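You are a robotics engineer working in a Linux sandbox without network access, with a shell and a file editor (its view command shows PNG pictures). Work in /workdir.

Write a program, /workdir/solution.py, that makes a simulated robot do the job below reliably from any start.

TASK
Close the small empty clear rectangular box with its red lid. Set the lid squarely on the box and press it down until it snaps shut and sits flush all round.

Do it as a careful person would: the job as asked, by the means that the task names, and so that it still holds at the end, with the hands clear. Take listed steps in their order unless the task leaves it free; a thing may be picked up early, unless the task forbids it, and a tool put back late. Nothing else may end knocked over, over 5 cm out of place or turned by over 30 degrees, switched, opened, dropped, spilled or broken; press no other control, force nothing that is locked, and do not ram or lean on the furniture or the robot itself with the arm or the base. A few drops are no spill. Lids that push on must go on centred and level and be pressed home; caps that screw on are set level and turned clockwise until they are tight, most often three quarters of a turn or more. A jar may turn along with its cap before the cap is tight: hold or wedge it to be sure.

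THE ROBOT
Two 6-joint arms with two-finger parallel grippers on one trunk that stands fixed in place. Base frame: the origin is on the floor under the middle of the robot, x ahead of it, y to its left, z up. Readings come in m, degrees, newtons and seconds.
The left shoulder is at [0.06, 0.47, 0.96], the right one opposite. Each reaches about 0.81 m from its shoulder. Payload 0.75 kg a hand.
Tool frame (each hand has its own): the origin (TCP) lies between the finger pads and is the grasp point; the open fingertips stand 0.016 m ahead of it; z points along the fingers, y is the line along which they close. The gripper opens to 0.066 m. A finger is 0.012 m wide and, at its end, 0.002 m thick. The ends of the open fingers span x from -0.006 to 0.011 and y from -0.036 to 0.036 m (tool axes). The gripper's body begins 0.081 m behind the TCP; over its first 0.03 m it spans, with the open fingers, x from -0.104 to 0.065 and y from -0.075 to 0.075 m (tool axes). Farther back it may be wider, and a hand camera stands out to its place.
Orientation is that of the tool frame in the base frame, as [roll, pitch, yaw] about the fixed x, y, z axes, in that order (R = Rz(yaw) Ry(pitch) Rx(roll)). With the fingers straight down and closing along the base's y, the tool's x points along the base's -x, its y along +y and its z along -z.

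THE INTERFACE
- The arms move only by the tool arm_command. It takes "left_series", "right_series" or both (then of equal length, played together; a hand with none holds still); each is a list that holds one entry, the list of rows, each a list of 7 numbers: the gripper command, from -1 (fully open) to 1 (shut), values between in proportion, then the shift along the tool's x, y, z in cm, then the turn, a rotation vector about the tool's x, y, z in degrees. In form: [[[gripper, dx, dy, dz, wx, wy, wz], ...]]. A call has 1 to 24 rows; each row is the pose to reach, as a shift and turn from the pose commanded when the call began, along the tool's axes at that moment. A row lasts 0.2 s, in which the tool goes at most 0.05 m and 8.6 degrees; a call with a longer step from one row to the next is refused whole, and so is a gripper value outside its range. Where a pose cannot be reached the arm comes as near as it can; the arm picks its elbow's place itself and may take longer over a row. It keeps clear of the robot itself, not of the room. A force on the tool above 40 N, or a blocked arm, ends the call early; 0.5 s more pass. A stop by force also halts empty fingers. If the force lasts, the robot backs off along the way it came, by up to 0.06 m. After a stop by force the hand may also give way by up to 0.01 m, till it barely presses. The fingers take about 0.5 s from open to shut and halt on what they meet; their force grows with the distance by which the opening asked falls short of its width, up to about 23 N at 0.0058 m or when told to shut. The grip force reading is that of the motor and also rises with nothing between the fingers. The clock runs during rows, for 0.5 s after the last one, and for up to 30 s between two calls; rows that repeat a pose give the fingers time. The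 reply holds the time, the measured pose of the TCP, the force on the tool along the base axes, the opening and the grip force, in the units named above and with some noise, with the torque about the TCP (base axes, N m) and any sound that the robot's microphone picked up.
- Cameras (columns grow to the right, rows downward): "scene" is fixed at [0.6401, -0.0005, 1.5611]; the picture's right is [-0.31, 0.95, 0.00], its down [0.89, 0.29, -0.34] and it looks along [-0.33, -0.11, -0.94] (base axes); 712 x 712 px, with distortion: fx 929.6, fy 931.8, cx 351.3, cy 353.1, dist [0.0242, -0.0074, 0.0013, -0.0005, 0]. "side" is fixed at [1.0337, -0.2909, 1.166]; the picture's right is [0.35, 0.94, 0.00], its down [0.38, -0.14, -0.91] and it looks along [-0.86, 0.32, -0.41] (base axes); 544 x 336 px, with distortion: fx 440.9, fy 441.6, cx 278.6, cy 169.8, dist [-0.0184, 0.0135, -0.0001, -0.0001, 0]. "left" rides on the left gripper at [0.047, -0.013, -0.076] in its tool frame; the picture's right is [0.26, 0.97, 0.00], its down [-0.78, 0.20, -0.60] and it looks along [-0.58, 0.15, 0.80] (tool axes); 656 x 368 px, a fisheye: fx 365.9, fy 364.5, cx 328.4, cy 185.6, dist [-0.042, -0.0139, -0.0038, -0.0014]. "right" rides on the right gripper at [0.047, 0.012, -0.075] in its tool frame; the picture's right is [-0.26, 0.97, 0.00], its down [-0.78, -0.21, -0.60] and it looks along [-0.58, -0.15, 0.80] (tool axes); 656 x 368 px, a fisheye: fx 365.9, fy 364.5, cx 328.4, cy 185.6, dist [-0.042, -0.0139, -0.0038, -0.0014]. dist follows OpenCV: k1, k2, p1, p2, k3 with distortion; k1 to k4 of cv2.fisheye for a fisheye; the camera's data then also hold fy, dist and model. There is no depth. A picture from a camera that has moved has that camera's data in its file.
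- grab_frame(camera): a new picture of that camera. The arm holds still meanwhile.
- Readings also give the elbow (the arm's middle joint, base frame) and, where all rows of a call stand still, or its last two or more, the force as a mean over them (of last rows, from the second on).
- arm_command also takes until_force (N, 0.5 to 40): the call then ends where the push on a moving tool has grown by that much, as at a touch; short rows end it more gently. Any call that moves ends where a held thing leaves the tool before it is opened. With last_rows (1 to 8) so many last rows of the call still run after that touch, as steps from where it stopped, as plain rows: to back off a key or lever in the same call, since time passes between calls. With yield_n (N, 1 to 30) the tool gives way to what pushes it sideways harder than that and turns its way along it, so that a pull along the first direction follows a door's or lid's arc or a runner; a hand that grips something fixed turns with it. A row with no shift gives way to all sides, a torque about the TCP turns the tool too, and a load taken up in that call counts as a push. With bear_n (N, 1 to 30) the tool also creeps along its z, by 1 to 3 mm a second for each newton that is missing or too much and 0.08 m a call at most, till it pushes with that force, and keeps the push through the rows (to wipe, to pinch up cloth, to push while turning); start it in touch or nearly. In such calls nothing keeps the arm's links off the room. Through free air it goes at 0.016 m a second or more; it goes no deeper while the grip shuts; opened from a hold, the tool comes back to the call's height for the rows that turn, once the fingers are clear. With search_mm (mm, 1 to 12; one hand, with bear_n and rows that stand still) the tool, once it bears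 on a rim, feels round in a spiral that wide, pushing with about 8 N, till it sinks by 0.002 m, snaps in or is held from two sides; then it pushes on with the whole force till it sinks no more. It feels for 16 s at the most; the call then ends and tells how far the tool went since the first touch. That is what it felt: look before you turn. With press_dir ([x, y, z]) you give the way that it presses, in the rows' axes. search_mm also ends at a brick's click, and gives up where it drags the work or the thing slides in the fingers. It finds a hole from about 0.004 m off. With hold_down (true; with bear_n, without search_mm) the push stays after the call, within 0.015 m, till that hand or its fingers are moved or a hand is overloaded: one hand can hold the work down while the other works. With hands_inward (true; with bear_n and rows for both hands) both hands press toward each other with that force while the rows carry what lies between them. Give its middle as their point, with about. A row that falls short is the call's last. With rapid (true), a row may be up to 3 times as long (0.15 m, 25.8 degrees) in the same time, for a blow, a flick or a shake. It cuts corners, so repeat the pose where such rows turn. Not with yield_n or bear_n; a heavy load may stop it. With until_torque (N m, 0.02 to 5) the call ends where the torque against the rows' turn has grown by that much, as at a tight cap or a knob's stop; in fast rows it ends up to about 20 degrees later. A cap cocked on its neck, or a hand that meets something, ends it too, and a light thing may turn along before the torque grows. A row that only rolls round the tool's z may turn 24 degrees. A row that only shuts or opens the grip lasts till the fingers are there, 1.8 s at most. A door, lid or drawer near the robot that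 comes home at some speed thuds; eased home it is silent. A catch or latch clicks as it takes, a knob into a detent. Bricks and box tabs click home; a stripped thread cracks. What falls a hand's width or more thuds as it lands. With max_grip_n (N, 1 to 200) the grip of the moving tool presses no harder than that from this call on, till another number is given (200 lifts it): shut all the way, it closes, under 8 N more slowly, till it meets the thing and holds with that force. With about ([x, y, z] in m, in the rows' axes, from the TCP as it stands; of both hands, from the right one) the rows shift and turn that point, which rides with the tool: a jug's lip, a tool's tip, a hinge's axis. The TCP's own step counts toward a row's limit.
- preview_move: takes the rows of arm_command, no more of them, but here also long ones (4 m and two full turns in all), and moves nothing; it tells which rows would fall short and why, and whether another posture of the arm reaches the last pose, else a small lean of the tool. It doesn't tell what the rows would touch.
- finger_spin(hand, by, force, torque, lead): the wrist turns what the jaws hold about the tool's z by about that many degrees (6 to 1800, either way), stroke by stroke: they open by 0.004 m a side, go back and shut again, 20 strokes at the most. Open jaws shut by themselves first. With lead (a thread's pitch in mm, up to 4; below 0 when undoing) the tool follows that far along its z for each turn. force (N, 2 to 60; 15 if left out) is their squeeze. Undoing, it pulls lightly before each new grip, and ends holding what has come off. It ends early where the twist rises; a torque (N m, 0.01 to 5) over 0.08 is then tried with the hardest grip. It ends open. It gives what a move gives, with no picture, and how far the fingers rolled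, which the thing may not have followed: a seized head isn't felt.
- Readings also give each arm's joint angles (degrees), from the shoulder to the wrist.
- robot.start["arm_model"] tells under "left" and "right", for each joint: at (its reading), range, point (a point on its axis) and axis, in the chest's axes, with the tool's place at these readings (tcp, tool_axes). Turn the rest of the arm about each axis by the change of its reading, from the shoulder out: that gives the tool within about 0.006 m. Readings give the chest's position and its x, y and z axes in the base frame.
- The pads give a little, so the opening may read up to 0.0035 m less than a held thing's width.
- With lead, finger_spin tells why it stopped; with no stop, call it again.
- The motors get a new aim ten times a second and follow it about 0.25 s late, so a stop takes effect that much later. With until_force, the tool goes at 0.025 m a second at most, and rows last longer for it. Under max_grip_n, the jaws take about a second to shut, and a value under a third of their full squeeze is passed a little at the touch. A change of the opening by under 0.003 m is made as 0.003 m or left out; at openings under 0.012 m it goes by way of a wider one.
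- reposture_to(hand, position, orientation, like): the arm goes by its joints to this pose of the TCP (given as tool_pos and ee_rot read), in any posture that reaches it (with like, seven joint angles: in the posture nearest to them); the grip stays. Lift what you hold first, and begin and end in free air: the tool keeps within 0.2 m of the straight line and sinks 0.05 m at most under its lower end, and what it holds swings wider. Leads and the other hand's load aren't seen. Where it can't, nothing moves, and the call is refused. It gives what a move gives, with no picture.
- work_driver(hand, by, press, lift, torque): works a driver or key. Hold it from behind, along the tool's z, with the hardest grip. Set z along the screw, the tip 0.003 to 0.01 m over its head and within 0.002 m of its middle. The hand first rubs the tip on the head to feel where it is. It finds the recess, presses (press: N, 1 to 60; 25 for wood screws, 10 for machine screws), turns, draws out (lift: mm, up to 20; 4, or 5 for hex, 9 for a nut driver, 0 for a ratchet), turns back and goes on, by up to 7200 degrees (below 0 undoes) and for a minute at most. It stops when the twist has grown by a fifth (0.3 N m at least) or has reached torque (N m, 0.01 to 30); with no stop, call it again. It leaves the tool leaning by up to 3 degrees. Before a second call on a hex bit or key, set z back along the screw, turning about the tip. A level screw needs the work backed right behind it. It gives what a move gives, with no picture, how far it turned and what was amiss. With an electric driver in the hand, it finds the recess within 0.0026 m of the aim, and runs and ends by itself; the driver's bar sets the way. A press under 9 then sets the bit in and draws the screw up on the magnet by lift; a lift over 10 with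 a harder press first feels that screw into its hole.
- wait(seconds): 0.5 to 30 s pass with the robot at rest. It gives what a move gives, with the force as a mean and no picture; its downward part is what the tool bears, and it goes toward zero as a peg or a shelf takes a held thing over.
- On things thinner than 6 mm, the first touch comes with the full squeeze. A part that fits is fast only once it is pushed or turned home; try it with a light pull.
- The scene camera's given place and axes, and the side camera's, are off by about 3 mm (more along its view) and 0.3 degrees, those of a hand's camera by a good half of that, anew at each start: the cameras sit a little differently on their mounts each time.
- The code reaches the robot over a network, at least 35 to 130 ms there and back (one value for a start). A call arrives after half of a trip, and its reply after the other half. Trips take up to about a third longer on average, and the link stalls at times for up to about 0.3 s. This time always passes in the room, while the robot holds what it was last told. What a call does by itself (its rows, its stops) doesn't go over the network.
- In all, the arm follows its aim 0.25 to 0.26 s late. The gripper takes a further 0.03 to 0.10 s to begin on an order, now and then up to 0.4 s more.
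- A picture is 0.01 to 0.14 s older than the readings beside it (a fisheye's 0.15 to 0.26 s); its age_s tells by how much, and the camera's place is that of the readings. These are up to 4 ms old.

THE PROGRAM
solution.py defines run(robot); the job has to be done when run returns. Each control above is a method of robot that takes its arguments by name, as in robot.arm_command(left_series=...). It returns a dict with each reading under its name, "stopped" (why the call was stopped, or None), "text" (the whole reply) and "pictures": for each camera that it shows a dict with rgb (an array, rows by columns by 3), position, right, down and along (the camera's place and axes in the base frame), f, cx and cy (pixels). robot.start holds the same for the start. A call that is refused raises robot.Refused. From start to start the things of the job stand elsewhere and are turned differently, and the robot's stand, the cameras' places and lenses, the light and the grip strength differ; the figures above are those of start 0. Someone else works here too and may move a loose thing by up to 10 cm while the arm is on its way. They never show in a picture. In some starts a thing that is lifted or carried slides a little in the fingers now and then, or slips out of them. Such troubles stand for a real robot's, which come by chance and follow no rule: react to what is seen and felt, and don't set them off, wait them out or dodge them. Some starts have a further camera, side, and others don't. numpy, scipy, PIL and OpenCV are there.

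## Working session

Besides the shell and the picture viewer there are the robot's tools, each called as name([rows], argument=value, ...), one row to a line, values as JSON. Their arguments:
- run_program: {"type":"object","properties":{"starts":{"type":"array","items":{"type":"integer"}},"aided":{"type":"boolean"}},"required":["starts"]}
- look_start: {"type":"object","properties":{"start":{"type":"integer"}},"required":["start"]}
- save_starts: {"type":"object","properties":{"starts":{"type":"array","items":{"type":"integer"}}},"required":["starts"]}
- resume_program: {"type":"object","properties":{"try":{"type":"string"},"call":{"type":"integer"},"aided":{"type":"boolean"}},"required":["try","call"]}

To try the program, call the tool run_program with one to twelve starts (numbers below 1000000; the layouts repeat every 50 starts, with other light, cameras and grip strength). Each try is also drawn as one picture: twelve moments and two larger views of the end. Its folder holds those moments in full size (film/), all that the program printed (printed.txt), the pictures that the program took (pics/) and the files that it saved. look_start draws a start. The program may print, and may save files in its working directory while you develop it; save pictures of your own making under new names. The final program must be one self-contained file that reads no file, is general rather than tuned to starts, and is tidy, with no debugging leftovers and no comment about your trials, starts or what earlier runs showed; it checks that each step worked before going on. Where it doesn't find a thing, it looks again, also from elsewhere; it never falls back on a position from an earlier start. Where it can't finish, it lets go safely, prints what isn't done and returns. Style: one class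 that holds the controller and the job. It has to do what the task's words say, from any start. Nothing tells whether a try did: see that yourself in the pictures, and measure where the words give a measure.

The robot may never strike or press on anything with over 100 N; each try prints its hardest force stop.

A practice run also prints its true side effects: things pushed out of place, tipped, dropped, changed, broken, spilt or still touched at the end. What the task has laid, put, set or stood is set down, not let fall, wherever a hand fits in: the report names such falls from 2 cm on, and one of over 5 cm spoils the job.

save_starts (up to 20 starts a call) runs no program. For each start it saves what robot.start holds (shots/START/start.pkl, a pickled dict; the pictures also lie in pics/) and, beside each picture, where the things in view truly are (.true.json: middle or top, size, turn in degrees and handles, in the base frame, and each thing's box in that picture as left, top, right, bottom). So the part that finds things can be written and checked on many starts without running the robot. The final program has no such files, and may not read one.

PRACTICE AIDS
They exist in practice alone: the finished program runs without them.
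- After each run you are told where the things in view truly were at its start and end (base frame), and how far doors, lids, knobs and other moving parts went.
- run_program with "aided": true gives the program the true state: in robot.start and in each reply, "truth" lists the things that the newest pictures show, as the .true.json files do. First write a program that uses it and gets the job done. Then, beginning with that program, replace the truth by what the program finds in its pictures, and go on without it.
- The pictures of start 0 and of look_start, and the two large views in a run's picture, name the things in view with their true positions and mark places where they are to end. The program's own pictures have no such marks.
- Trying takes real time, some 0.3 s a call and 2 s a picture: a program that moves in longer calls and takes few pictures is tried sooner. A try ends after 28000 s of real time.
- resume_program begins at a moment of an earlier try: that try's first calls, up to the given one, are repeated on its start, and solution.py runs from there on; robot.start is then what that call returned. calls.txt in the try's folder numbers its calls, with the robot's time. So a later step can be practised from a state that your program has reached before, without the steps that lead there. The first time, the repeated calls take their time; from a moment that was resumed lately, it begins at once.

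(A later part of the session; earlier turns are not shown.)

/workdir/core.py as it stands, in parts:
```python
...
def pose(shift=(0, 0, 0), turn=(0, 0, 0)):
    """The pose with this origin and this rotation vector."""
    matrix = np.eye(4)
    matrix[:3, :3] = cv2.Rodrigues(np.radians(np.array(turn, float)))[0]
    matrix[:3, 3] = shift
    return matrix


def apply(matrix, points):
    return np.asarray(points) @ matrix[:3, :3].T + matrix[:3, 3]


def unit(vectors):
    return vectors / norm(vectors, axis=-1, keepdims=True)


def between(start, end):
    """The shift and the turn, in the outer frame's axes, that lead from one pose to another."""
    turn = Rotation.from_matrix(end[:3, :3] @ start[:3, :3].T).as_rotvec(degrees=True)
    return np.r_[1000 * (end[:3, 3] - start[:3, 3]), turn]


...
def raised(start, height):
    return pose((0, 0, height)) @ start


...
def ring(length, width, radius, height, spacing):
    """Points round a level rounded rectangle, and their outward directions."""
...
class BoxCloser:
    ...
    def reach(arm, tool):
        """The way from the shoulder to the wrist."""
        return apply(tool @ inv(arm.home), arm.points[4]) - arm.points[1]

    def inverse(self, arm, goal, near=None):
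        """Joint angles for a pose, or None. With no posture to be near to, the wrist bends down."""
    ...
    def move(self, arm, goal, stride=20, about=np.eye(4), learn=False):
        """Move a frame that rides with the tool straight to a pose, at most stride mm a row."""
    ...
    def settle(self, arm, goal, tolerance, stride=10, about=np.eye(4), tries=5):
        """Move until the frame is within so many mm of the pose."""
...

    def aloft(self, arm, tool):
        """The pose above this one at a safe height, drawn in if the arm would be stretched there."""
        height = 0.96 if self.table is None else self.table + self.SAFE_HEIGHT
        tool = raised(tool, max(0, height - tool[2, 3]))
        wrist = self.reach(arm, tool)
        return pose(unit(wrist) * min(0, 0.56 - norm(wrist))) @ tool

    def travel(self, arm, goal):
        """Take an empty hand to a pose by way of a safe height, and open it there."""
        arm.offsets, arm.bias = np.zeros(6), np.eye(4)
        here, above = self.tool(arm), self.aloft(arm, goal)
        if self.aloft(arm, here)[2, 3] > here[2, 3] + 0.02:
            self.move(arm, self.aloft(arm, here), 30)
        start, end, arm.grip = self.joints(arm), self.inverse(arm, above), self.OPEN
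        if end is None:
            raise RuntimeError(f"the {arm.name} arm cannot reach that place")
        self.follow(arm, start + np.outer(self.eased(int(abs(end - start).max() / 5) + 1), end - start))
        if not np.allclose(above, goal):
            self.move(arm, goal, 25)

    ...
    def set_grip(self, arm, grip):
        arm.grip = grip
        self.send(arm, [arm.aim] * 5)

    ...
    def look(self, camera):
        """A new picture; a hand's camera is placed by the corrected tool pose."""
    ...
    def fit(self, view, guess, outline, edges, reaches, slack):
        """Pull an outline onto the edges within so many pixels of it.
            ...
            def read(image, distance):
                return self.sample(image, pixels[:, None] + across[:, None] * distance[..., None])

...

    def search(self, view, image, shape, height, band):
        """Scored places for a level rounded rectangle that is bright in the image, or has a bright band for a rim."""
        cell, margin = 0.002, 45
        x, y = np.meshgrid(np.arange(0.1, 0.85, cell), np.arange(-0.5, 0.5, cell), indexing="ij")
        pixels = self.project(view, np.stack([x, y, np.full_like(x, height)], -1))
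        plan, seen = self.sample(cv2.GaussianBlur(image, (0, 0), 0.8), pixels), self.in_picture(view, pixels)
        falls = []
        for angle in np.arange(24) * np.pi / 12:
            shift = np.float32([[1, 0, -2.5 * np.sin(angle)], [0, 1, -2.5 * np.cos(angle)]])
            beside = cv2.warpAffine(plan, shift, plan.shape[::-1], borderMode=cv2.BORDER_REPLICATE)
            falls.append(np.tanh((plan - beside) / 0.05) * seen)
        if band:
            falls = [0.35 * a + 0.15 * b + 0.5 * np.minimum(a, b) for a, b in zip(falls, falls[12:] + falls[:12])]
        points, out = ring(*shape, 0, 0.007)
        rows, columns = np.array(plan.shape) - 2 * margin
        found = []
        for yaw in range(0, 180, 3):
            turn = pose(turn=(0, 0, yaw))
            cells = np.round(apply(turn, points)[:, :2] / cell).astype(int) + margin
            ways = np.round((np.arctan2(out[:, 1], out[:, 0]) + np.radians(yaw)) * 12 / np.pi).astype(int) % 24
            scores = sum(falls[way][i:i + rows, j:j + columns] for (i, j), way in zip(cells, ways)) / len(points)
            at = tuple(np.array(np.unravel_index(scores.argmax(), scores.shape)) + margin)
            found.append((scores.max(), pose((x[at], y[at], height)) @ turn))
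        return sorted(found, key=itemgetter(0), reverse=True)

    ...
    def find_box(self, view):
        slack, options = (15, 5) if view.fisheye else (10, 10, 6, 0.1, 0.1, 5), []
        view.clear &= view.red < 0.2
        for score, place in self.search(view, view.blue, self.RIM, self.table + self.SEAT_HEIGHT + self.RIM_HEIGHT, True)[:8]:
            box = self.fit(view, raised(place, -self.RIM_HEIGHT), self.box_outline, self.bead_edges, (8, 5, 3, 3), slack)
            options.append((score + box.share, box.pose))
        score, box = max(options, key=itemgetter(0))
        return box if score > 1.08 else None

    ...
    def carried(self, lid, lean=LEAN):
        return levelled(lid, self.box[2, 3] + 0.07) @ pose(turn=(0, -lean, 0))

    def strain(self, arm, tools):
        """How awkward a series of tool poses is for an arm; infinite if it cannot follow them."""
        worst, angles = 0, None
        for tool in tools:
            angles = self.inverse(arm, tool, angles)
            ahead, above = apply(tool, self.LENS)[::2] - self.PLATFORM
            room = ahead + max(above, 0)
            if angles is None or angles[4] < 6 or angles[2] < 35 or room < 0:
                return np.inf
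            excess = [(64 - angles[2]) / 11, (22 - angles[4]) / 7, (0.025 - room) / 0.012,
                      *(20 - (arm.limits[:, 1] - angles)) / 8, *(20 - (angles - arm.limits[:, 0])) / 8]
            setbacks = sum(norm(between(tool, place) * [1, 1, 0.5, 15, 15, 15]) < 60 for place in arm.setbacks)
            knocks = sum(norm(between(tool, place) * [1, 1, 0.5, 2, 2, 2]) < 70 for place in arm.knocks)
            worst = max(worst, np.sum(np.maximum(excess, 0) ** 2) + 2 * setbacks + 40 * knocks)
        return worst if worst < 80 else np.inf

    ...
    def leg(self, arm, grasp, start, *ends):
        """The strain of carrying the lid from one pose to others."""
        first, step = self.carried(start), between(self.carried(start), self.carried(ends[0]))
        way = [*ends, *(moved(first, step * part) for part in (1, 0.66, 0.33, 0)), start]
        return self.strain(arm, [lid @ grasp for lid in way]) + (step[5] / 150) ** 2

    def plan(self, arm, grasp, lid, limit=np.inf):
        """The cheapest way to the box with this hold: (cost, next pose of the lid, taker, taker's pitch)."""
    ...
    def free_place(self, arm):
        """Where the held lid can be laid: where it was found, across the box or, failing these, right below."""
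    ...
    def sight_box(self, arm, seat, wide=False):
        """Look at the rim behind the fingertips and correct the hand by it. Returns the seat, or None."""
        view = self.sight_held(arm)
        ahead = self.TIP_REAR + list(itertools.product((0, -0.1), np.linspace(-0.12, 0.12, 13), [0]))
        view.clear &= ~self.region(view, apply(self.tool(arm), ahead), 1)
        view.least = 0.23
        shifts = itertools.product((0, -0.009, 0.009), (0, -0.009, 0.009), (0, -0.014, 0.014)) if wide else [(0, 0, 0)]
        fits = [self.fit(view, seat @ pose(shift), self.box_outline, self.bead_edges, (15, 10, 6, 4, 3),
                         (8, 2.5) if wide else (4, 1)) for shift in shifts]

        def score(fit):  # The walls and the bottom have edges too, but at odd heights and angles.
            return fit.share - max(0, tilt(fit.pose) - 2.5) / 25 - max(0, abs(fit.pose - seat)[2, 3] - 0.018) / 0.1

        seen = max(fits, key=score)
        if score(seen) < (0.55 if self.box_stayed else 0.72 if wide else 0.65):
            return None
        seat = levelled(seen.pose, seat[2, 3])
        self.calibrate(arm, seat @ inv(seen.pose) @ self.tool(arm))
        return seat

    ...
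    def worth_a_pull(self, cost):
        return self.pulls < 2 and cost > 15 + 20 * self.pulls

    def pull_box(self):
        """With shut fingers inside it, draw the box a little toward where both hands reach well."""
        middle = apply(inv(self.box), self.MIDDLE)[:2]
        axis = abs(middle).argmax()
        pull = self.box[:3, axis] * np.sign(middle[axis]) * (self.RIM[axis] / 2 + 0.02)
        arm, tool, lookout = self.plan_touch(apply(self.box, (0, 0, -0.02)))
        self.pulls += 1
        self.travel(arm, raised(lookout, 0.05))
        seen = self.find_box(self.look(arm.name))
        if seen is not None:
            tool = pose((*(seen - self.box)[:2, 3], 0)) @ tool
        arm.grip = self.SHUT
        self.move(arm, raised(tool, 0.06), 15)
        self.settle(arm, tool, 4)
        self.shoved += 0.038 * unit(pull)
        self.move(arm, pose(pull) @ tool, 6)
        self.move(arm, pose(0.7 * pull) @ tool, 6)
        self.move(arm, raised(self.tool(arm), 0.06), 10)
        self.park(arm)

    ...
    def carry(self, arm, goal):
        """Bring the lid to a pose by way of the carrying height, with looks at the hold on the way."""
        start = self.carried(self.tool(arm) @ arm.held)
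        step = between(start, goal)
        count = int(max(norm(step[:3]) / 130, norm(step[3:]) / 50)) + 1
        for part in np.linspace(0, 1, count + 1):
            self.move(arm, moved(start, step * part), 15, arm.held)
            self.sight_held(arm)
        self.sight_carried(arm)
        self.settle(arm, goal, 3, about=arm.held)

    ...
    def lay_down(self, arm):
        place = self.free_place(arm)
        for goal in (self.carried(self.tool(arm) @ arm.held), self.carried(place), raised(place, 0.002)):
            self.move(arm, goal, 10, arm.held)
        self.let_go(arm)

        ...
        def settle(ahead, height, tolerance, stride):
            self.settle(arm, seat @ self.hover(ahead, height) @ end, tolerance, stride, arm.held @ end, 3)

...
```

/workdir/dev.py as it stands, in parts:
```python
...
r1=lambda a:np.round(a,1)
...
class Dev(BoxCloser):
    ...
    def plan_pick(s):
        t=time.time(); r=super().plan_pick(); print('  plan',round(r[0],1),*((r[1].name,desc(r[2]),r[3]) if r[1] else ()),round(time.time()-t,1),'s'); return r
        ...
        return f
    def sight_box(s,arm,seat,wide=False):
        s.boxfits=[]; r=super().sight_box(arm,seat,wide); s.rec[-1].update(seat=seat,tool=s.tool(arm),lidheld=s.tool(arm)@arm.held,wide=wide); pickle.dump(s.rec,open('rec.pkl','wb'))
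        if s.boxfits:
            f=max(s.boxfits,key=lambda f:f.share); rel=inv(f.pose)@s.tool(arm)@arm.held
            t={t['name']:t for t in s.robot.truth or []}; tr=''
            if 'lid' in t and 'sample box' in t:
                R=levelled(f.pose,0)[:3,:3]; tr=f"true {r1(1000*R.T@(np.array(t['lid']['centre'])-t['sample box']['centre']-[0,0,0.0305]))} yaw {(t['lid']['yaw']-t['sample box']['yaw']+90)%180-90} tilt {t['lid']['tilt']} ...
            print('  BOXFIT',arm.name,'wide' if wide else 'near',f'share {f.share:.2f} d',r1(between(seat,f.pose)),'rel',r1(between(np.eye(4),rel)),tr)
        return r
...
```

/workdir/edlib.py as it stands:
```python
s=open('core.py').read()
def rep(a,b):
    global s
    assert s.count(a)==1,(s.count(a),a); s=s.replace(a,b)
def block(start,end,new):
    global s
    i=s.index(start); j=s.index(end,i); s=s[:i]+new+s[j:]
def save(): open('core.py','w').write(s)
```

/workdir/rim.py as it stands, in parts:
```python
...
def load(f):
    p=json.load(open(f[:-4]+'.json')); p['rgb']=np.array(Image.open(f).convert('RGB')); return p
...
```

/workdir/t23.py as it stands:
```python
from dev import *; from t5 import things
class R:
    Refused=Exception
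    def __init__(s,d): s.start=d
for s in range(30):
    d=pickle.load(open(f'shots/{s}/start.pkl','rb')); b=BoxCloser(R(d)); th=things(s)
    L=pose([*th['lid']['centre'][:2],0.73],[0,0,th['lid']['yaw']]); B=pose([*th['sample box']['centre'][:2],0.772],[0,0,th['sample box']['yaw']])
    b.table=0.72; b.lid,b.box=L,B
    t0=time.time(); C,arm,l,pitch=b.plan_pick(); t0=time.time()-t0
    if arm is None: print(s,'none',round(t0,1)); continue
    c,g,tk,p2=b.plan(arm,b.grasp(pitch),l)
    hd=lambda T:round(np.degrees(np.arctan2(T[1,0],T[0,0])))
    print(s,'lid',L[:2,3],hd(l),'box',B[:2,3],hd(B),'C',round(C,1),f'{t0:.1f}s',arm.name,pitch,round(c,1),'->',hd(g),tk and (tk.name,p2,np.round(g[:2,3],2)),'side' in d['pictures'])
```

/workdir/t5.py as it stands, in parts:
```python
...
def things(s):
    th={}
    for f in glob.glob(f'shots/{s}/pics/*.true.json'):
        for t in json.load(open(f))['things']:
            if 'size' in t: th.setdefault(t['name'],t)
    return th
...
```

View /workdir/runs/036_start464/film.png

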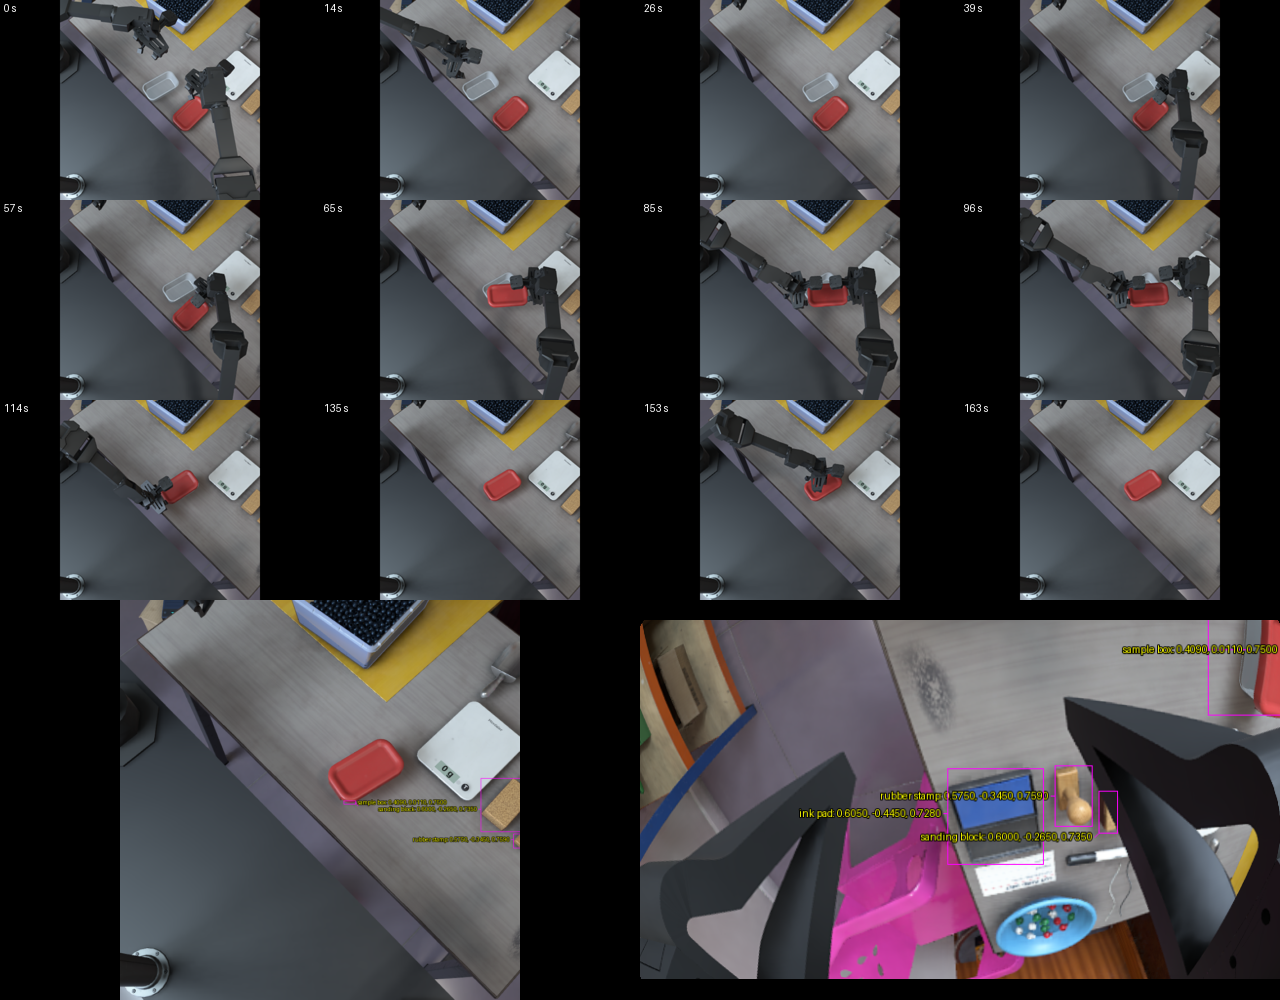

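```bash
cd /workdir && cat > t40.py <<'E'
from dev import *
class R:
    Refused=Exception
    def __init__(s,d): s.start=d
d=pickle.load(open('shots/14/start.pkl','rb')); b=BoxCloser(R(d))
for L,B,tab in [((0.3622,-0.0985,0.7265),(0.3782,0.075),0.7165),((0.3515,-0.0946,0.7315),(0.371,0.074),0.7215),((0.3545,-0.0913,0.7155),(0.3927,0.0172),0.7055)]:
    b.table=tab; b.lid=pose(L); b.box=pose((*B,tab+0.052),(0,0,167.5))
    print('lid',L)
    for pitch,arm,(nm,lid) in itertools.product((18,14,10,6),b.arms,(('near',b.lid),('far',b.lid@b.ABOUT_FACE))):
        grasp=b.grasp(pitch,0); way=((0,0),(0.011,0.006),(0.015,0.025),(pitch/750,0.07))
        tools=[lid@pose((-k,0,u))@grasp for k,u in way]
        qs=[b.inverse(arm,t) for t in tools]
        st=b.strain(arm,tools)
        room=[round(float((apply(t,b.LENS)[0]-0.195)+max(apply(t,b.LENS)[2]-0.845,0)),3) for t in tools]
        print(' ',pitch,arm.name,nm,'strain',round(st,1),'reach',[round(norm(b.reach(arm,t)),3) for t in tools],'elbow',[None if q is None else round(q[2]) for q in qs],'room',room, 'plan',round(b.plan(arm,grasp,lid)[0],1) if st<np.inf else '')
E
python t40.py
```

```text
lid (0.3622, -0.0985, 0.7265)
  18 right near strain inf reach [np.float64(0.403), np.float64(0.399), np.float64(0.396), np.float64(0.395)] elbow [108, 109, 109, 110] room [0.012, 0.001, -0.003, 0.005] plan 
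  18 right far strain inf reach [np.float64(0.586), np.float64(0.594), np.float64(0.596), np.float64(0.604)] elbow [41, None, 32, None] room [0.323, 0.334, 0.338, 0.364] plan 
  18 left near strain inf reach [np.float64(0.59), np.float64(0.587), np.float64(0.585), np.float64(0.584)] elbow [38, 40, 41, 42] room [0.012, 0.001, -0.003, 0.005] plan 
  18 left far strain inf reach [np.float64(0.727), np.float64(0.733), np.float64(0.735), np.float64(0.742)] elbow [None, None, None, None] room [0.323, 0.334, 0.338, 0.364] plan 
  14 right near strain 4.0 reach [np.float64(0.408), np.float64(0.404), np.float64(0.401), np.float64(0.402)] elbow [106, 108, 108, 108] room [0.016, 0.005, 0.001, 0.02] plan 5.6
  14 right far strain 7.9 reach [np.float64(0.575), np.float64(0.583), np.float64(0.586), np.float64(0.59)] elbow [48, 43, 41, 38] room [0.318, 0.329, 0.333, 0.359] plan inf
  14 left near strain inf reach [np.float64(0.593), np.float64(0.59), np.float64(0.588), np.float64(0.589)] elbow [None, 38, 39, 39] room [0.016, 0.005, 0.001, 0.02] plan 
  14 left far strain inf reach [np.float64(0.718), np.float64(0.725), np.float64(0.727), np.float64(0.73)] elbow [None, None, None, None] room [0.318, 0.329, 0.333, 0.359] plan 
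  10 right near strain 2.6 reach [np.float64(0.414), np.float64(0.409), np.float64(0.407), np.float64(0.41)] elbow [105, 106, 107, 106] room [0.021, 0.01, 0.006, 0.034] plan 5.2
  10 right far strain 3.9 reach [np.float64(0.564), np.float64(0.572), np.float64(0.575), np.float64(0.575)] elbow [54, 50, 48, 48] room [0.314, 0.325, 0.329, 0.354] plan 13.3
  10 left near strain inf reach [np.float64(0.597), np.float64(0.594), np.float64(0.592), np.float64(0.594)] elbow [None, 34, 36, 34] room [0.021, 0.01, 0.006, 0.034] plan 
  10 left far strain inf reach [np.float64(0.71), np.float64(0.716), np.float64(0.718), np.float64(0.718)] elbow [None, None, None, None] room [0.314, 0.325, 0.329, 0.354] plan 
  6 right near strain 1.4 reach [np.float64(0.42), np.float64(0.415), np.float64(0.413), np.float64(0.418)] elbow [103, 105, 105, 104] room [0.026, 0.015, 0.011, 0.049] plan 6.3
  6 right far strain 1.9 reach [np.float64(0.554), np.float64(0.562), np.float64(0.564), np.float64(0.561)] elbow [59, 55, 54, 56] room [0.309, 0.32, 0.324, 0.348] plan 9.6
  6 left near strain inf reach [np.float64(0.601), np.float64(0.598), np.float64(0.596), np.float64(0.6)] elbow [None, None, 32, 27] room [0.026, 0.015, 0.011, 0.049] plan 
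  6 left far strain inf reach [np.float64(0.701), np.float64(0.708), np.float64(0.71), np.float64(0.707)] elbow [None, None, None, None] room [0.309, 0.32, 0.324, 0.348] plan 
lid (0.3515, -0.0946, 0.7315)
  18 right near strain inf reach [np.float64(0.403), np.float64(0.398), np.float64(0.396), np.float64(0.396)] elbow [108, 109, 109, 110] room [0.001, -0.01, -0.014, -0.001] plan 
  18 right far strain inf reach [np.float64(0.58), np.float64(0.588), np.float64(0.59), np.float64(0.599)] elbow [45, 39, 37, 29] room [0.312, 0.323, 0.327, 0.358] plan 
  18 left near strain inf reach [np.float64(0.583), np.float64(0.58), np.float64(0.579), np.float64(0.578)] elbow [43, 45, 46, 46] room [0.001, -0.01, -0.014, -0.001] plan 
  18 left far strain inf reach [np.float64(0.717), np.float64(0.723), np.float64(0.726), np.float64(0.732)] elbow [None, None, None, None] room [0.312, 0.323, 0.327, 0.358] plan 
  14 right near strain inf reach [np.float64(0.407), np.float64(0.403), np.float64(0.401), np.float64(0.402)] elbow [107, 108, 108, 108] room [0.005, -0.006, -0.01, 0.014] plan 
  14 right far strain 5.4 reach [np.float64(0.569), np.float64(0.577), np.float64(0.58), np.float64(0.584)] elbow [51, 47, 45, 42] room [0.308, 0.319, 0.323, 0.353] plan inf
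  14 left near strain inf reach [np.float64(0.586), np.float64(0.583), np.float64(0.582), np.float64(0.583)] elbow [40, 43, 44, 43] room [0.005, -0.006, -0.01, 0.014] plan 
  14 left far strain inf reach [np.float64(0.708), np.float64(0.715), np.float64(0.717), np.float64(0.721)] elbow [None, None, None, None] room [0.308, 0.319, 0.323, 0.353] plan 
  10 right near strain inf reach [np.float64(0.413), np.float64(0.408), np.float64(0.406), np.float64(0.41)] elbow [105, 107, 107, 106] room [0.01, -0.001, -0.005, 0.029] plan 
  10 right far strain 2.6 reach [np.float64(0.559), np.float64(0.567), np.float64(0.569), np.float64(0.57)] elbow [57, 53, 51, 51] room [0.303, 0.314, 0.318, 0.348] plan 12.4
  10 left near strain inf reach [np.float64(0.59), np.float64(0.587), np.float64(0.585), np.float64(0.588)] elbow [38, 40, 41, 39] room [0.01, -0.001, -0.005, 0.029] plan 
  10 left far strain inf reach [np.float64(0.7), np.float64(0.706), np.float64(0.709), np.float64(0.709)] elbow [None, None, None, None] room [0.303, 0.314, 0.318, 0.348] plan 
  6 right near strain 4.3 reach [np.float64(0.419), np.float64(0.414), np.float64(0.412), np.float64(0.418)] elbow [104, 105, 106, 104] room [0.015, 0.004, 0.0, 0.043] plan 8.8
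  6 right far strain 1.1 reach [np.float64(0.548), np.float64(0.556), np.float64(0.559), np.float64(0.556)] elbow [62, 58, 57, 58] room [0.298, 0.309, 0.313, 0.342] plan 10.3
  6 left near strain inf reach [np.float64(0.594), np.float64(0.591), np.float64(0.589), np.float64(0.593)] elbow [34, 37, 38, 34] room [0.015, 0.004, 0.0, 0.043] plan 
  6 left far strain inf reach [np.float64(0.692), np.float64(0.698), np.float64(0.7), np.float64(0.698)] elbow [None, None, None, None] room [0.298, 0.309, 0.313, 0.342] plan 
lid (0.3545, -0.0913, 0.7155)
  18 right near strain inf reach [np.float64(0.408), np.float64(0.404), np.float64(0.401), np.float64(0.398)] elbow [107, 108, 108, 109] room [0.004, -0.007, -0.011, -0.014] plan 
  18 right far strain inf reach [np.float64(0.585), np.float64(0.593), np.float64(0.595), np.float64(0.602)] elbow [41, None, None, None] room [0.315, 0.326, 0.33, 0.345] plan 
  18 left near strain inf reach [np.float64(0.582), np.float64(0.578), np.float64(0.577), np.float64(0.575)] elbow [44, 46, 47, 48] room [0.004, -0.007, -0.011, -0.014] plan 
  18 left far strain inf reach [np.float64(0.717), np.float64(0.723), np.float64(0.725), np.float64(0.731)] elbow [None, None, None, None] room [0.315, 0.326, 0.33, 0.345] plan 
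  14 right near strain inf reach [np.float64(0.413), np.float64(0.408), np.float64(0.405), np.float64(0.405)] elbow [105, 107, 107, 107] room [0.008, -0.003, -0.007, 0.001] plan 
  14 right far strain 7.8 reach [np.float64(0.575), np.float64(0.582), np.float64(0.585), np.float64(0.588)] elbow [48, 43, 42, 39] room [0.311, 0.322, 0.326, 0.34] plan inf
  14 left near strain inf reach [np.float64(0.585), np.float64(0.582), np.float64(0.58), np.float64(0.579)] elbow [42, 44, 45, 45] room [0.008, -0.003, -0.007, 0.001] plan 
  14 left far strain inf reach [np.float64(0.708), np.float64(0.715), np.float64(0.717), np.float64(0.719)] elbow [None, None, None, None] room [0.311, 0.322, 0.326, 0.34] plan 
  10 right near strain inf reach [np.float64(0.418), np.float64(0.413), np.float64(0.411), np.float64(0.412)] elbow [104, 105, 106, 105] room [0.013, 0.002, -0.002, 0.016] plan 
  10 right far strain 4.2 reach [np.float64(0.564), np.float64(0.572), np.float64(0.574), np.float64(0.573)] elbow [54, 50, 49, 49] room [0.306, 0.317, 0.321, 0.335] plan 10.9
  10 left near strain inf reach [np.float64(0.589), np.float64(0.585), np.float64(0.583), np.float64(0.584)] elbow [39, 41, 43, 42] room [0.013, 0.002, -0.002, 0.016] plan 
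  10 left far strain inf reach [np.float64(0.7), np.float64(0.706), np.float64(0.708), np.float64(0.707)] elbow [None, None, None, None] room [0.306, 0.317, 0.321, 0.335] plan 
  6 right near strain 3.3 reach [np.float64(0.424), np.float64(0.419), np.float64(0.416), np.float64(0.42)] elbow [102, 104, 104, 103] room [0.018, 0.007, 0.003, 0.03] plan 1.0
  6 right far strain 2.1 reach [np.float64(0.553), np.float64(0.561), np.float64(0.563), np.float64(0.559)] elbow [59, 56, 54, 57] room [0.301, 0.312, 0.316, 0.329] plan 7.2
  6 left near strain inf reach [np.float64(0.593), np.float64(0.589), np.float64(0.587), np.float64(0.59)] elbow [None, 38, 40, 37] room [0.018, 0.007, 0.003, 0.03] plan 
  6 left far strain inf reach [np.float64(0.691), np.float64(0.698), np.float64(0.699), np.float64(0.696)] elbow [None, None, None, None] room [0.301, 0.312, 0.316, 0.329] plan 
```

```bash
cd /workdir && cp core.py core_v10.py && cat > e1.py <<'E'
from edlib import *
rep('''    def strain(self, arm, tools):''','''    def lifted(self, arm, grasp, lid):
        """The pose that a lid is lifted to before it is carried."""
        return self.drawn_in(arm, self.carried(lid) @ grasp, 0.575) @ inv(grasp)

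    def strain(self, arm, tools):''')
rep('''        first, step = self.carried(start), between(self.carried(start), self.carried(ends[0]))
''','''        first = self.lifted(arm, grasp, start)
        step = between(first, self.carried(ends[0]))
''')
rep('''        start = self.carried(self.tool(arm) @ arm.held)
''','''        start = self.lifted(arm, inv(arm.held), self.tool(arm) @ arm.held)
''')
rep('''        place = self.free_place(arm)
        for goal in (self.carried(self.tool(arm) @ arm.held), self.carried(place), raised(place, 0.002)):
''','''        lid, place = self.tool(arm) @ arm.held, self.free_place(arm)
        for goal in (*(self.lifted(arm, inv(arm.held), end) for end in (lid, place)), raised(place, 0.002)):
''')
block('''    def aloft(self, arm, tool):''','''    def travel(''','''    def drawn_in(self, arm, tool, most):
        """This pose, nearer to the shoulder if the arm would be stretched farther than so many metres."""
        wrist = self.reach(arm, tool)
        return pose(unit(wrist) * min(0, most - norm(wrist))) @ tool

    def aloft(self, arm, tool):
        """The pose above this one at a safe height."""
        height = 0.96 if self.table is None else self.table + self.SAFE_HEIGHT
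        return self.drawn_in(arm, raised(tool, max(0, height - tool[2, 3])), 0.56)

''')
block('''        self.pulls += 1
        self.travel(arm, raised(lookout, 0.05))''','''        self.settle(arm, tool, 4)
        self.shoved''','''        self.travel(arm, raised(lookout, 0.05))
        seen = self.find_box(self.look(arm.name))
        if seen is not None:
            tool = pose((seen - self.box)[:3, 3]) @ tool
        self.move(arm, raised(tool, 0.06), 15)
        if seen is not None and self.fit_box(self.look(arm.name), seen, (4, 1)).share < 0.3:
            raise RuntimeError("the box is not where it was")
        self.pulls += 1
        self.set_grip(arm, self.SHUT)
''')
rep('''        fits = [self.fit(view, seat @ pose(shift), self.box_outline, self.bead_edges, (15, 10, 6, 4, 3),
                         (8, 2.5) if wide else (4, 1)) for shift in shifts]
''','''        fits = [self.fit_box(view, seat @ pose(shift), (8, 2.5) if wide else (4, 1)) for shift in shifts]
''')
rep('''            box = self.fit(view, raised(place, -self.RIM_HEIGHT), self.box_outline, self.bead_edges, (8, 5, 3, 3), slack)
''','''            box = self.fit_box(view, raised(place, -self.RIM_HEIGHT), slack, (8, 5, 3, 3))
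''')
rep('''    def search(self, view, image''','''    def fit_box(self, view, guess, slack, reaches=(15, 10, 6, 4, 3)):
        return self.fit(view, guess, self.box_outline, self.bead_edges, reaches, slack)

    def search(self, view, image''')
save()
E
python e1.py && python t23.py 2>&1 | cut -c1-170
python - <<'E'
s=open('/workdir/dev.py').read()
s=s.replace("    def sight_box(s,","""    def fit_box(s,view,guess,slack,*a):
        f=super().fit_box(view,guess,slack,*a)
        if traceback.extract_stack()[-2].name=='pull_box': print('  PULLFIT',round(f.share,2),r1(between(guess,f.pose)))
        return f
    def sight_box(s,""",1)
open('/workdir/dev.py','w').write(s)
E
```

```text
0 lid [ 0.601 -0.177] 45 box [ 0.519 -0.037] -63 C 3.2 1.6s right 22 3.1 -> 80 ('left', 22, array([0.45, 0.  ])) True
1 lid [ 0.53  -0.177] 45 box [ 0.439 -0.046] 126 C 2.0 0.1s right 18 1.4 -> 126 None True
2 lid [ 0.46  -0.177] 45 box [0.453 0.059] -142 C 2.2 0.3s right 14 0.3 -> 38 None True
3 lid [ 0.53  -0.177] 45 box [0.397 0.04 ] -22 C 4.1 2.4s right 18 3.5 -> 100 ('left', 22, array([ 0.47, -0.08])) True
4 lid [ 0.53  -0.177] 45 box [0.434 0.05 ] 34 C 0.7 0.3s right 18 0.1 -> 34 None True
5 lid [ 0.495 -0.141] 45 box [ 0.396 -0.027] -31 C 3.4 1.0s right 18 2.5 -> -31 None True
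6 lid [ 0.53  -0.177] 45 box [0.438 0.038] 132 C 5.8 3.7s right 18 5.2 -> 80 ('left', 14, array([0.45, 0.  ])) True
7 lid [ 0.35 -0.1 ] 180 box [0.346 0.11 ] -106 C 8.3 0.3s right 10 2.9 -> 74 None True
8 lid [ 0.53  -0.177] 45 box [0.395 0.025] -36 C 4.7 3.6s right 18 4.2 -> 100 ('left', 18, array([0.41, 0.  ])) True
9 lid [ 0.495 -0.141] 45 box [0.367 0.142] 69 C 1.1 0.3s right 18 0.3 -> 69 None True
10 lid [ 0.495 -0.141] 45 box [0.346 0.156] -89 C 1.6 0.3s right 18 0.8 -> 91 None True
11 lid [ 0.53  -0.106] 45 box [0.355 0.127] -87 C 0.6 0.1s right 18 0.1 -> 93 None True
12 lid [ 0.53  -0.106] 45 box [0.371 0.052] -78 C 0.7 0.1s right 18 0.1 -> 102 None True
13 lid [ 0.53  -0.106] 45 box [0.395 0.043] -139 C 0.5 0.3s right 18 0.0 -> 41 None True
14 none 2.4
15 lid [ 0.53  -0.177] 45 box [0.419 0.07 ] 152 C 4.6 3.0s right 18 4.1 -> 100 ('left', 18, array([0.45, 0.  ])) True
16 lid [ 0.53  -0.177] 45 box [ 0.485 -0.038] 59 C 0.7 0.1s right 18 0.1 -> 59 None True
17 lid [ 0.53  -0.177] 45 box [0.37  0.093] 126 C 9.2 4.7s right 18 8.7 -> 80 ('left', 14, array([ 0.46, -0.06])) True
18 lid [ 0.495 -0.141] 45 box [0.397 0.093] 150 C 5.7 4.1s right 18 4.9 -> 120 ('left', 22, array([ 0.45, -0.04])) True
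19 lid [ 0.566 -0.141] 45 box [0.465 0.116] 150 C 5.7 3.9s right 22 5.6 -> 100 ('left', 14, array([0.45, 0.  ])) True
20 lid [ 0.53  -0.177] 45 box [0.39  0.107] 179 C 4.5 3.0s right 18 4.0 -> 100 ('left', 22, array([ 0.47, -0.05])) True
21 lid [ 0.53  -0.177] 45 box [ 0.386 -0.031] -58 C 0.8 0.1s right 18 0.3 -> 122 None True
22 lid [ 0.53  -0.106] 45 box [0.415 0.105] 164 C 4.5 2.8s right 18 4.0 -> 100 ('left', 18, array([ 0.48, -0.01])) True
23 lid [ 0.53  -0.177] 45 box [0.525 0.013] 43 C 0.6 0.1s right 18 0.0 -> 43 None True
24 lid [ 0.566 -0.141] 45 box [0.416 0.078] 58 C 0.5 0.3s right 18 0.0 -> 58 None True
25 lid [ 0.35 -0.1 ] 180 box [0.354 0.097] 35 C 8.7 0.6s right 10 3.3 -> 35 None True
26 lid [ 0.566 -0.141] 45 box [0.396 0.051] -170 C 0.5 0.0s right 22 0.5 -> 10 None True
27 lid [ 0.53  -0.106] 45 box [0.359 0.059] -51 C 2.9 0.1s right 22 2.6 -> 129 None True
28 lid [ 0.53  -0.106] 45 box [0.418 0.185] -42 C 9.7 4.4s right 22 9.4 -> 100 ('left', 10, array([0.48, 0.02])) True
29 lid [ 0.53  -0.177] 45 box [0.366 0.083] -72 C 0.7 0.1s right 18 0.2 -> 108 None True
```

```bash
cd /workdir && cat > t41.py <<'E'
import sys
from dev import *; from t5 import things
class R:
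    Refused=Exception
    def __init__(s,d): s.start=d
rng=np.random.default_rng(int(sys.argv[1]))
def overlap(L,B):
    p=apply(inv(B)@L,ring(0.18,0.108,0.03,0,0.004)[0]); return np.any((abs(p[:,0])<0.083)&(abs(p[:,1])<0.047))
for it in range(70):
    s=rng.integers(30)
    d=pickle.load(open(f'shots/{s}/start.pkl','rb')); b=BoxCloser(R(d)); th=things(s)
    while True:
        L=pose([*th['lid']['centre'][:2],0.73],[0,0,th['lid']['yaw']]); B=pose([*th['sample box']['centre'][:2],0.772],[0,0,th['sample box']['yaw']])
        a=rng.uniform(0,2*np.pi); m=pose(rng.uniform(0.04,0.1)*np.array([np.cos(a),np.sin(a),0])); w=rng.integers(2)
        if w: L=m@L
        else: B=m@B
        if not overlap(L,B) and min(L[0,3],B[0,3])>0.32: break
    b.table=0.72; b.lid,b.box=L,B; out=[]
    for k in range(3):
        C,arm,l,pitch=b.plan_pick(); out.append(round(C,1))
        if not b.worth_a_pull(C): break
        middle = apply(inv(b.box), b.MIDDLE)[:2]; axis = abs(middle).argmax()
        b.box=pose(b.box[:3, axis] * np.sign(middle[axis])*0.036)@b.box; b.pulls+=1
    print(s,'lid' if w else 'box','lid',np.round(L[:2,3],3),th['lid']['yaw'],'box',np.round(B[:2,3],3),th['sample box']['yaw'],'C',*out,arm and arm.name,pitch,flush=True)
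E
(python t41.py 1 > p1.txt &  python t41.py 2 > p2.txt; wait); cat p1.txt p2.txt | awk '{for(i=1;i<=NF;i++) if($i=="C") c=$(i+1); if(c=="inf"||c+0>10) print}'; cat p1.txt p2.txt | wc -l
```

```text
14 lid lid [ 0.396 -0.115] -180.0 box [0.336 0.082] -12.0 C inf 6.8 right 22
27 box lid [ 0.53  -0.106] -135.0 box [0.352 0.144] -51.0 C 10.7 right 22
20 box lid [ 0.53  -0.177] -135.0 box [0.345 0.086] 179.0 C inf 5.6 right 18
25 box lid [ 0.35 -0.1 ] 180.0 box [0.327 0.182] 35.0 C 11.2 right 10
14 box lid [ 0.35 -0.1 ] -180.0 box [0.416 0.102] -12.0 C 11.6 right 10
14 lid lid [ 0.392 -0.134] -180.0 box [0.336 0.082] -12.0 C inf 6.8 right 22
26 box lid [ 0.566 -0.141] -135.0 box [0.336 0.063] -170.0 C 11.3 right 22
140
```

run_program(starts=[464,514,664,714,507,525,517,528], aided=true)

```text
start 464: the program ran to its end; ended at 188 s after 107 calls; force stops 0; side effects: none; picture: runs/037_start464/film.png
truly, at the start (base frame, m): sample box middle [0.336, 0.082, 0.75], turned -13.0 degrees; lid middle [0.35, -0.1, 0.738], turned 180.0 degrees; kitchen scale tare button middle [0.559, -0.17, 0.739], slid to -0.0 (shut 0.0, open 0.002); sanding block middle [0.6, -0.265, 0.735], turned -178.0 degrees; kitchen scale middle [0.645, -0.115, 0.729], turned -90.0 degrees; rubber stamp middle [0.575, -0.345, 0.759], turned 180.0 degrees
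truly, at the end (base frame, m): sample box middle [0.38, 0.133, 0.75], turned -15.0 degrees; rubber stamp middle [0.575, -0.345, 0.759], turned 180.0 degrees; ink pad middle [0.605, -0.445, 0.728], turned -90.0 degrees; lid middle [0.38, 0.133, 0.779], turned 164.0 degrees; sanding block middle [0.6, -0.265, 0.735], turned -178.0 degrees
truly, parts that move: kitchen scale tare button slides from 0 (shut) to 2 (open) mm: -0 at the start, -0 to -0 on the way, -0 at the end

start 514: the program ran to its end; ended at 181 s after 99 calls; force stops 0; side effects: none; picture: runs/037_start514/film.png
truly, at the start (base frame, m): sample box middle [0.336, 0.082, 0.75], turned -12.0 degrees; lid middle [0.35, -0.1, 0.738], turned -180.0 degrees; kitchen scale tare button middle [0.559, -0.17, 0.739], slid to -0.0 (shut 0.0, open 0.002); sanding block middle [0.6, -0.265, 0.735], turned -178.0 degrees; kitchen scale middle [0.645, -0.115, 0.729], turned -90.0 degrees; rubber stamp middle [0.575, -0.345, 0.759], turned -180.0 degrees; storage box middle [0.743, 0.345, 0.788], turned -174.0 degrees
truly, at the end (base frame, m): sample box middle [0.381, 0.022, 0.75], turned -13.0 degrees; rubber stamp middle [0.575, -0.345, 0.759], turned -180.0 degrees; ink pad middle [0.605, -0.445, 0.728], turned -90.0 degrees; sanding block middle [0.6, -0.265, 0.735], turned -178.0 degrees
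truly, parts that move: kitchen scale tare button slides from 0 (shut) to 2 (open) mm: -0 at the start, -0 to -0 on the way, -0 at the end

start 664: the program ran to its end; ended at 156 s after 92 calls; force stops 0; side effects: none; picture: runs/037_start664/film.png
truly, at the start (base frame, m): sample box middle [0.336, 0.082, 0.75], turned -12.0 degrees; lid middle [0.35, -0.1, 0.738], turned -180.0 degrees; kitchen scale tare button middle [0.559, -0.17, 0.739], slid to -0.0 (shut 0.0, open 0.002); sanding block middle [0.6, -0.265, 0.735], turned -178.0 degrees; kitchen scale middle [0.645, -0.115, 0.729], turned -90.0 degrees; rubber stamp middle [0.575, -0.345, 0.759], turned -180.0 degrees; storage box middle [0.743, 0.345, 0.788], turned -174.0 degrees
truly, at the end (base frame, m): sample box middle [0.428, 0.045, 0.75], turned -12.0 degrees; rubber stamp middle [0.575, -0.345, 0.759], turned -180.0 degrees; ink pad middle [0.605, -0.445, 0.728], turned -90.0 degrees; sanding block middle [0.6, -0.265, 0.735], turned -178.0 degrees
truly, parts that move: kitchen scale tare button slides from 0 (shut) to 2 (open) mm: -0 at the start, -0 to -0 on the way, -0 at the end

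start 714: the program ran to its end; ended at 165 s after 94 calls; force stops 0; side effects: none; picture: runs/037_start714/film.png
truly, at the start (base frame, m): sample box middle [0.336, 0.082, 0.75], turned -13.0 degrees; lid middle [0.35, -0.1, 0.738], turned 180.0 degrees; kitchen scale tare button middle [0.559, -0.17, 0.739], slid to -0.0 (shut 0.0, open 0.002); sanding block middle [0.6, -0.265, 0.735], turned -178.0 degrees; rubber stamp middle [0.575, -0.345, 0.759], turned 180.0 degrees; kitchen scale middle [0.645, -0.115, 0.729], turned -90.0 degrees
truly, at the end (base frame, m): sample box middle [0.403, 0.013, 0.75], turned -12.0 degrees; rubber stamp middle [0.575, -0.345, 0.759], turned 180.0 degrees; ink pad middle [0.605, -0.445, 0.728], turned -90.0 degrees; sanding block middle [0.6, -0.265, 0.735], turned -178.0 degrees
truly, parts that move: kitchen scale tare button slides from 0 (shut) to 2 (open) mm: -0 at the start, -0 to -0 on the way, -0 at the end

start 507: the program ran to its end; ended at 104 s after 59 calls; force stops 0; side effects: none; picture: runs/037_start507/film.png
truly, at the start (base frame, m): sample box middle [0.346, 0.11, 0.75], turned -106.0 degrees; lid middle [0.35, -0.1, 0.738], turned 180.0 degrees; kitchen scale tare button middle [0.559, -0.17, 0.739], slid to -0.0 (shut 0.0, open 0.002); kitchen scale middle [0.645, -0.115, 0.729], turned -90.0 degrees; sanding block middle [0.6, -0.265, 0.735], turned -178.0 degrees; rubber stamp middle [0.575, -0.345, 0.759], turned 180.0 degrees; storage box middle [0.743, 0.345, 0.788], turned -174.0 degrees
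truly, at the end (base frame, m): sample box middle [0.351, 0.118, 0.75], turned -105.0 degrees; rubber stamp middle [0.575, -0.345, 0.759], turned 180.0 degrees; ink pad middle [0.605, -0.445, 0.728], turned -90.0 degrees; lid middle [0.351, 0.118, 0.779], turned 75.0 degrees; sanding block middle [0.6, -0.265, 0.735], turned -178.0 degrees
truly, parts that move: kitchen scale tare button slides from 0 (shut) to 2 (open) mm: -0 at the start, -0 to -0 on the way, -0 at the end

start 525: the program ran to its end; ended at 107 s after 60 calls; force stops 0; side effects: none; picture: runs/037_start525/film.png
truly, at the start (base frame, m): sample box middle [0.354, 0.097, 0.75], turned 35.0 degrees; lid middle [0.35, -0.1, 0.738], turned -180.0 degrees; kitchen scale tare button middle [0.559, -0.17, 0.739], slid to -0.0 (shut 0.0, open 0.002); kitchen scale middle [0.645, -0.115, 0.729], turned -90.0 degrees; sanding block middle [0.6, -0.265, 0.735], turned -178.0 degrees
truly, at the end (base frame, m): sample box middle [0.361, 0.099, 0.75], turned 37.0 degrees; rubber stamp middle [0.575, -0.345, 0.759], turned -180.0 degrees; ink pad middle [0.605, -0.445, 0.728], turned -90.0 degrees; lid middle [0.361, 0.099, 0.779], turned 37.0 degrees; sanding block middle [0.6, -0.265, 0.735], turned -178.0 degrees
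truly, parts that move: kitchen scale tare button slides from 0 (shut) to 2 (open) mm: -0 at the start, -0 to -0 on the way, -0 at the end

start 517: the program ran to its end; ended at 146 s after 89 calls; force stops 0; side effects: none; picture: runs/037_start517/film.png
truly, at the start (base frame, m): sample box middle [0.37, 0.093, 0.75], turned 126.0 degrees; storage box middle [0.493, 0.416, 0.788], turned -129.0 degrees; lid middle [0.53, -0.177, 0.738], turned -135.0 degrees
truly, at the end (base frame, m): sample box middle [0.373, 0.08, 0.75], turned 127.0 degrees; storage box middle [0.493, 0.416, 0.788], turned -129.0 degrees; plastic dish middle [0.399, 0.724, 0.739], turned -135.0 degrees; lid middle [0.373, 0.08, 0.779], turned -53.0 degrees
truly, parts that move: burred cord lock plunger slides from 0 (shut) to 3 (open) mm: -0 at the start, -0 to -0 on the way, -0 at the end; black cord lock plunger slides from 0 (shut) to 3 (open) mm: -0 at the start, -0 to -0 on the way, -0 at the end; kitchen scale tare button slides from 0 (shut) to 2 (open) mm: -0 at the start, -0 to -0 on the way, -0 at the end

start 528: the program ran to its end; ended at 142 s after 88 calls; force stops 0; side effects: none; picture: runs/037_start528/film.png
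truly, at the start (base frame, m): sample box middle [0.418, 0.185, 0.75], turned -42.0 degrees; storage box middle [0.494, 0.486, 0.788], turned -129.0 degrees; lid middle [0.53, -0.106, 0.738], turned -135.0 degrees; round tub middle [0.688, 0.691, 0.774], turned -135.0 degrees; kitchen scale middle [0.75, 0.092, 0.729], turned -45.0 degrees
truly, at the end (base frame, m): sample box middle [0.43, 0.175, 0.75], turned -40.0 degrees; storage box middle [0.494, 0.486, 0.788], turned -129.0 degrees; lid middle [0.43, 0.175, 0.779], turned -40.0 degrees
truly, parts that move: black cord lock plunger slides from 0 (shut) to 3 (open) mm: -0 at the start, -0 to -0 on the way, -0 at the end; kitchen scale tare button slides from 0 (shut) to 2 (open) mm: -0 at the start, -0 to -0 on the way, -0 at the end
```

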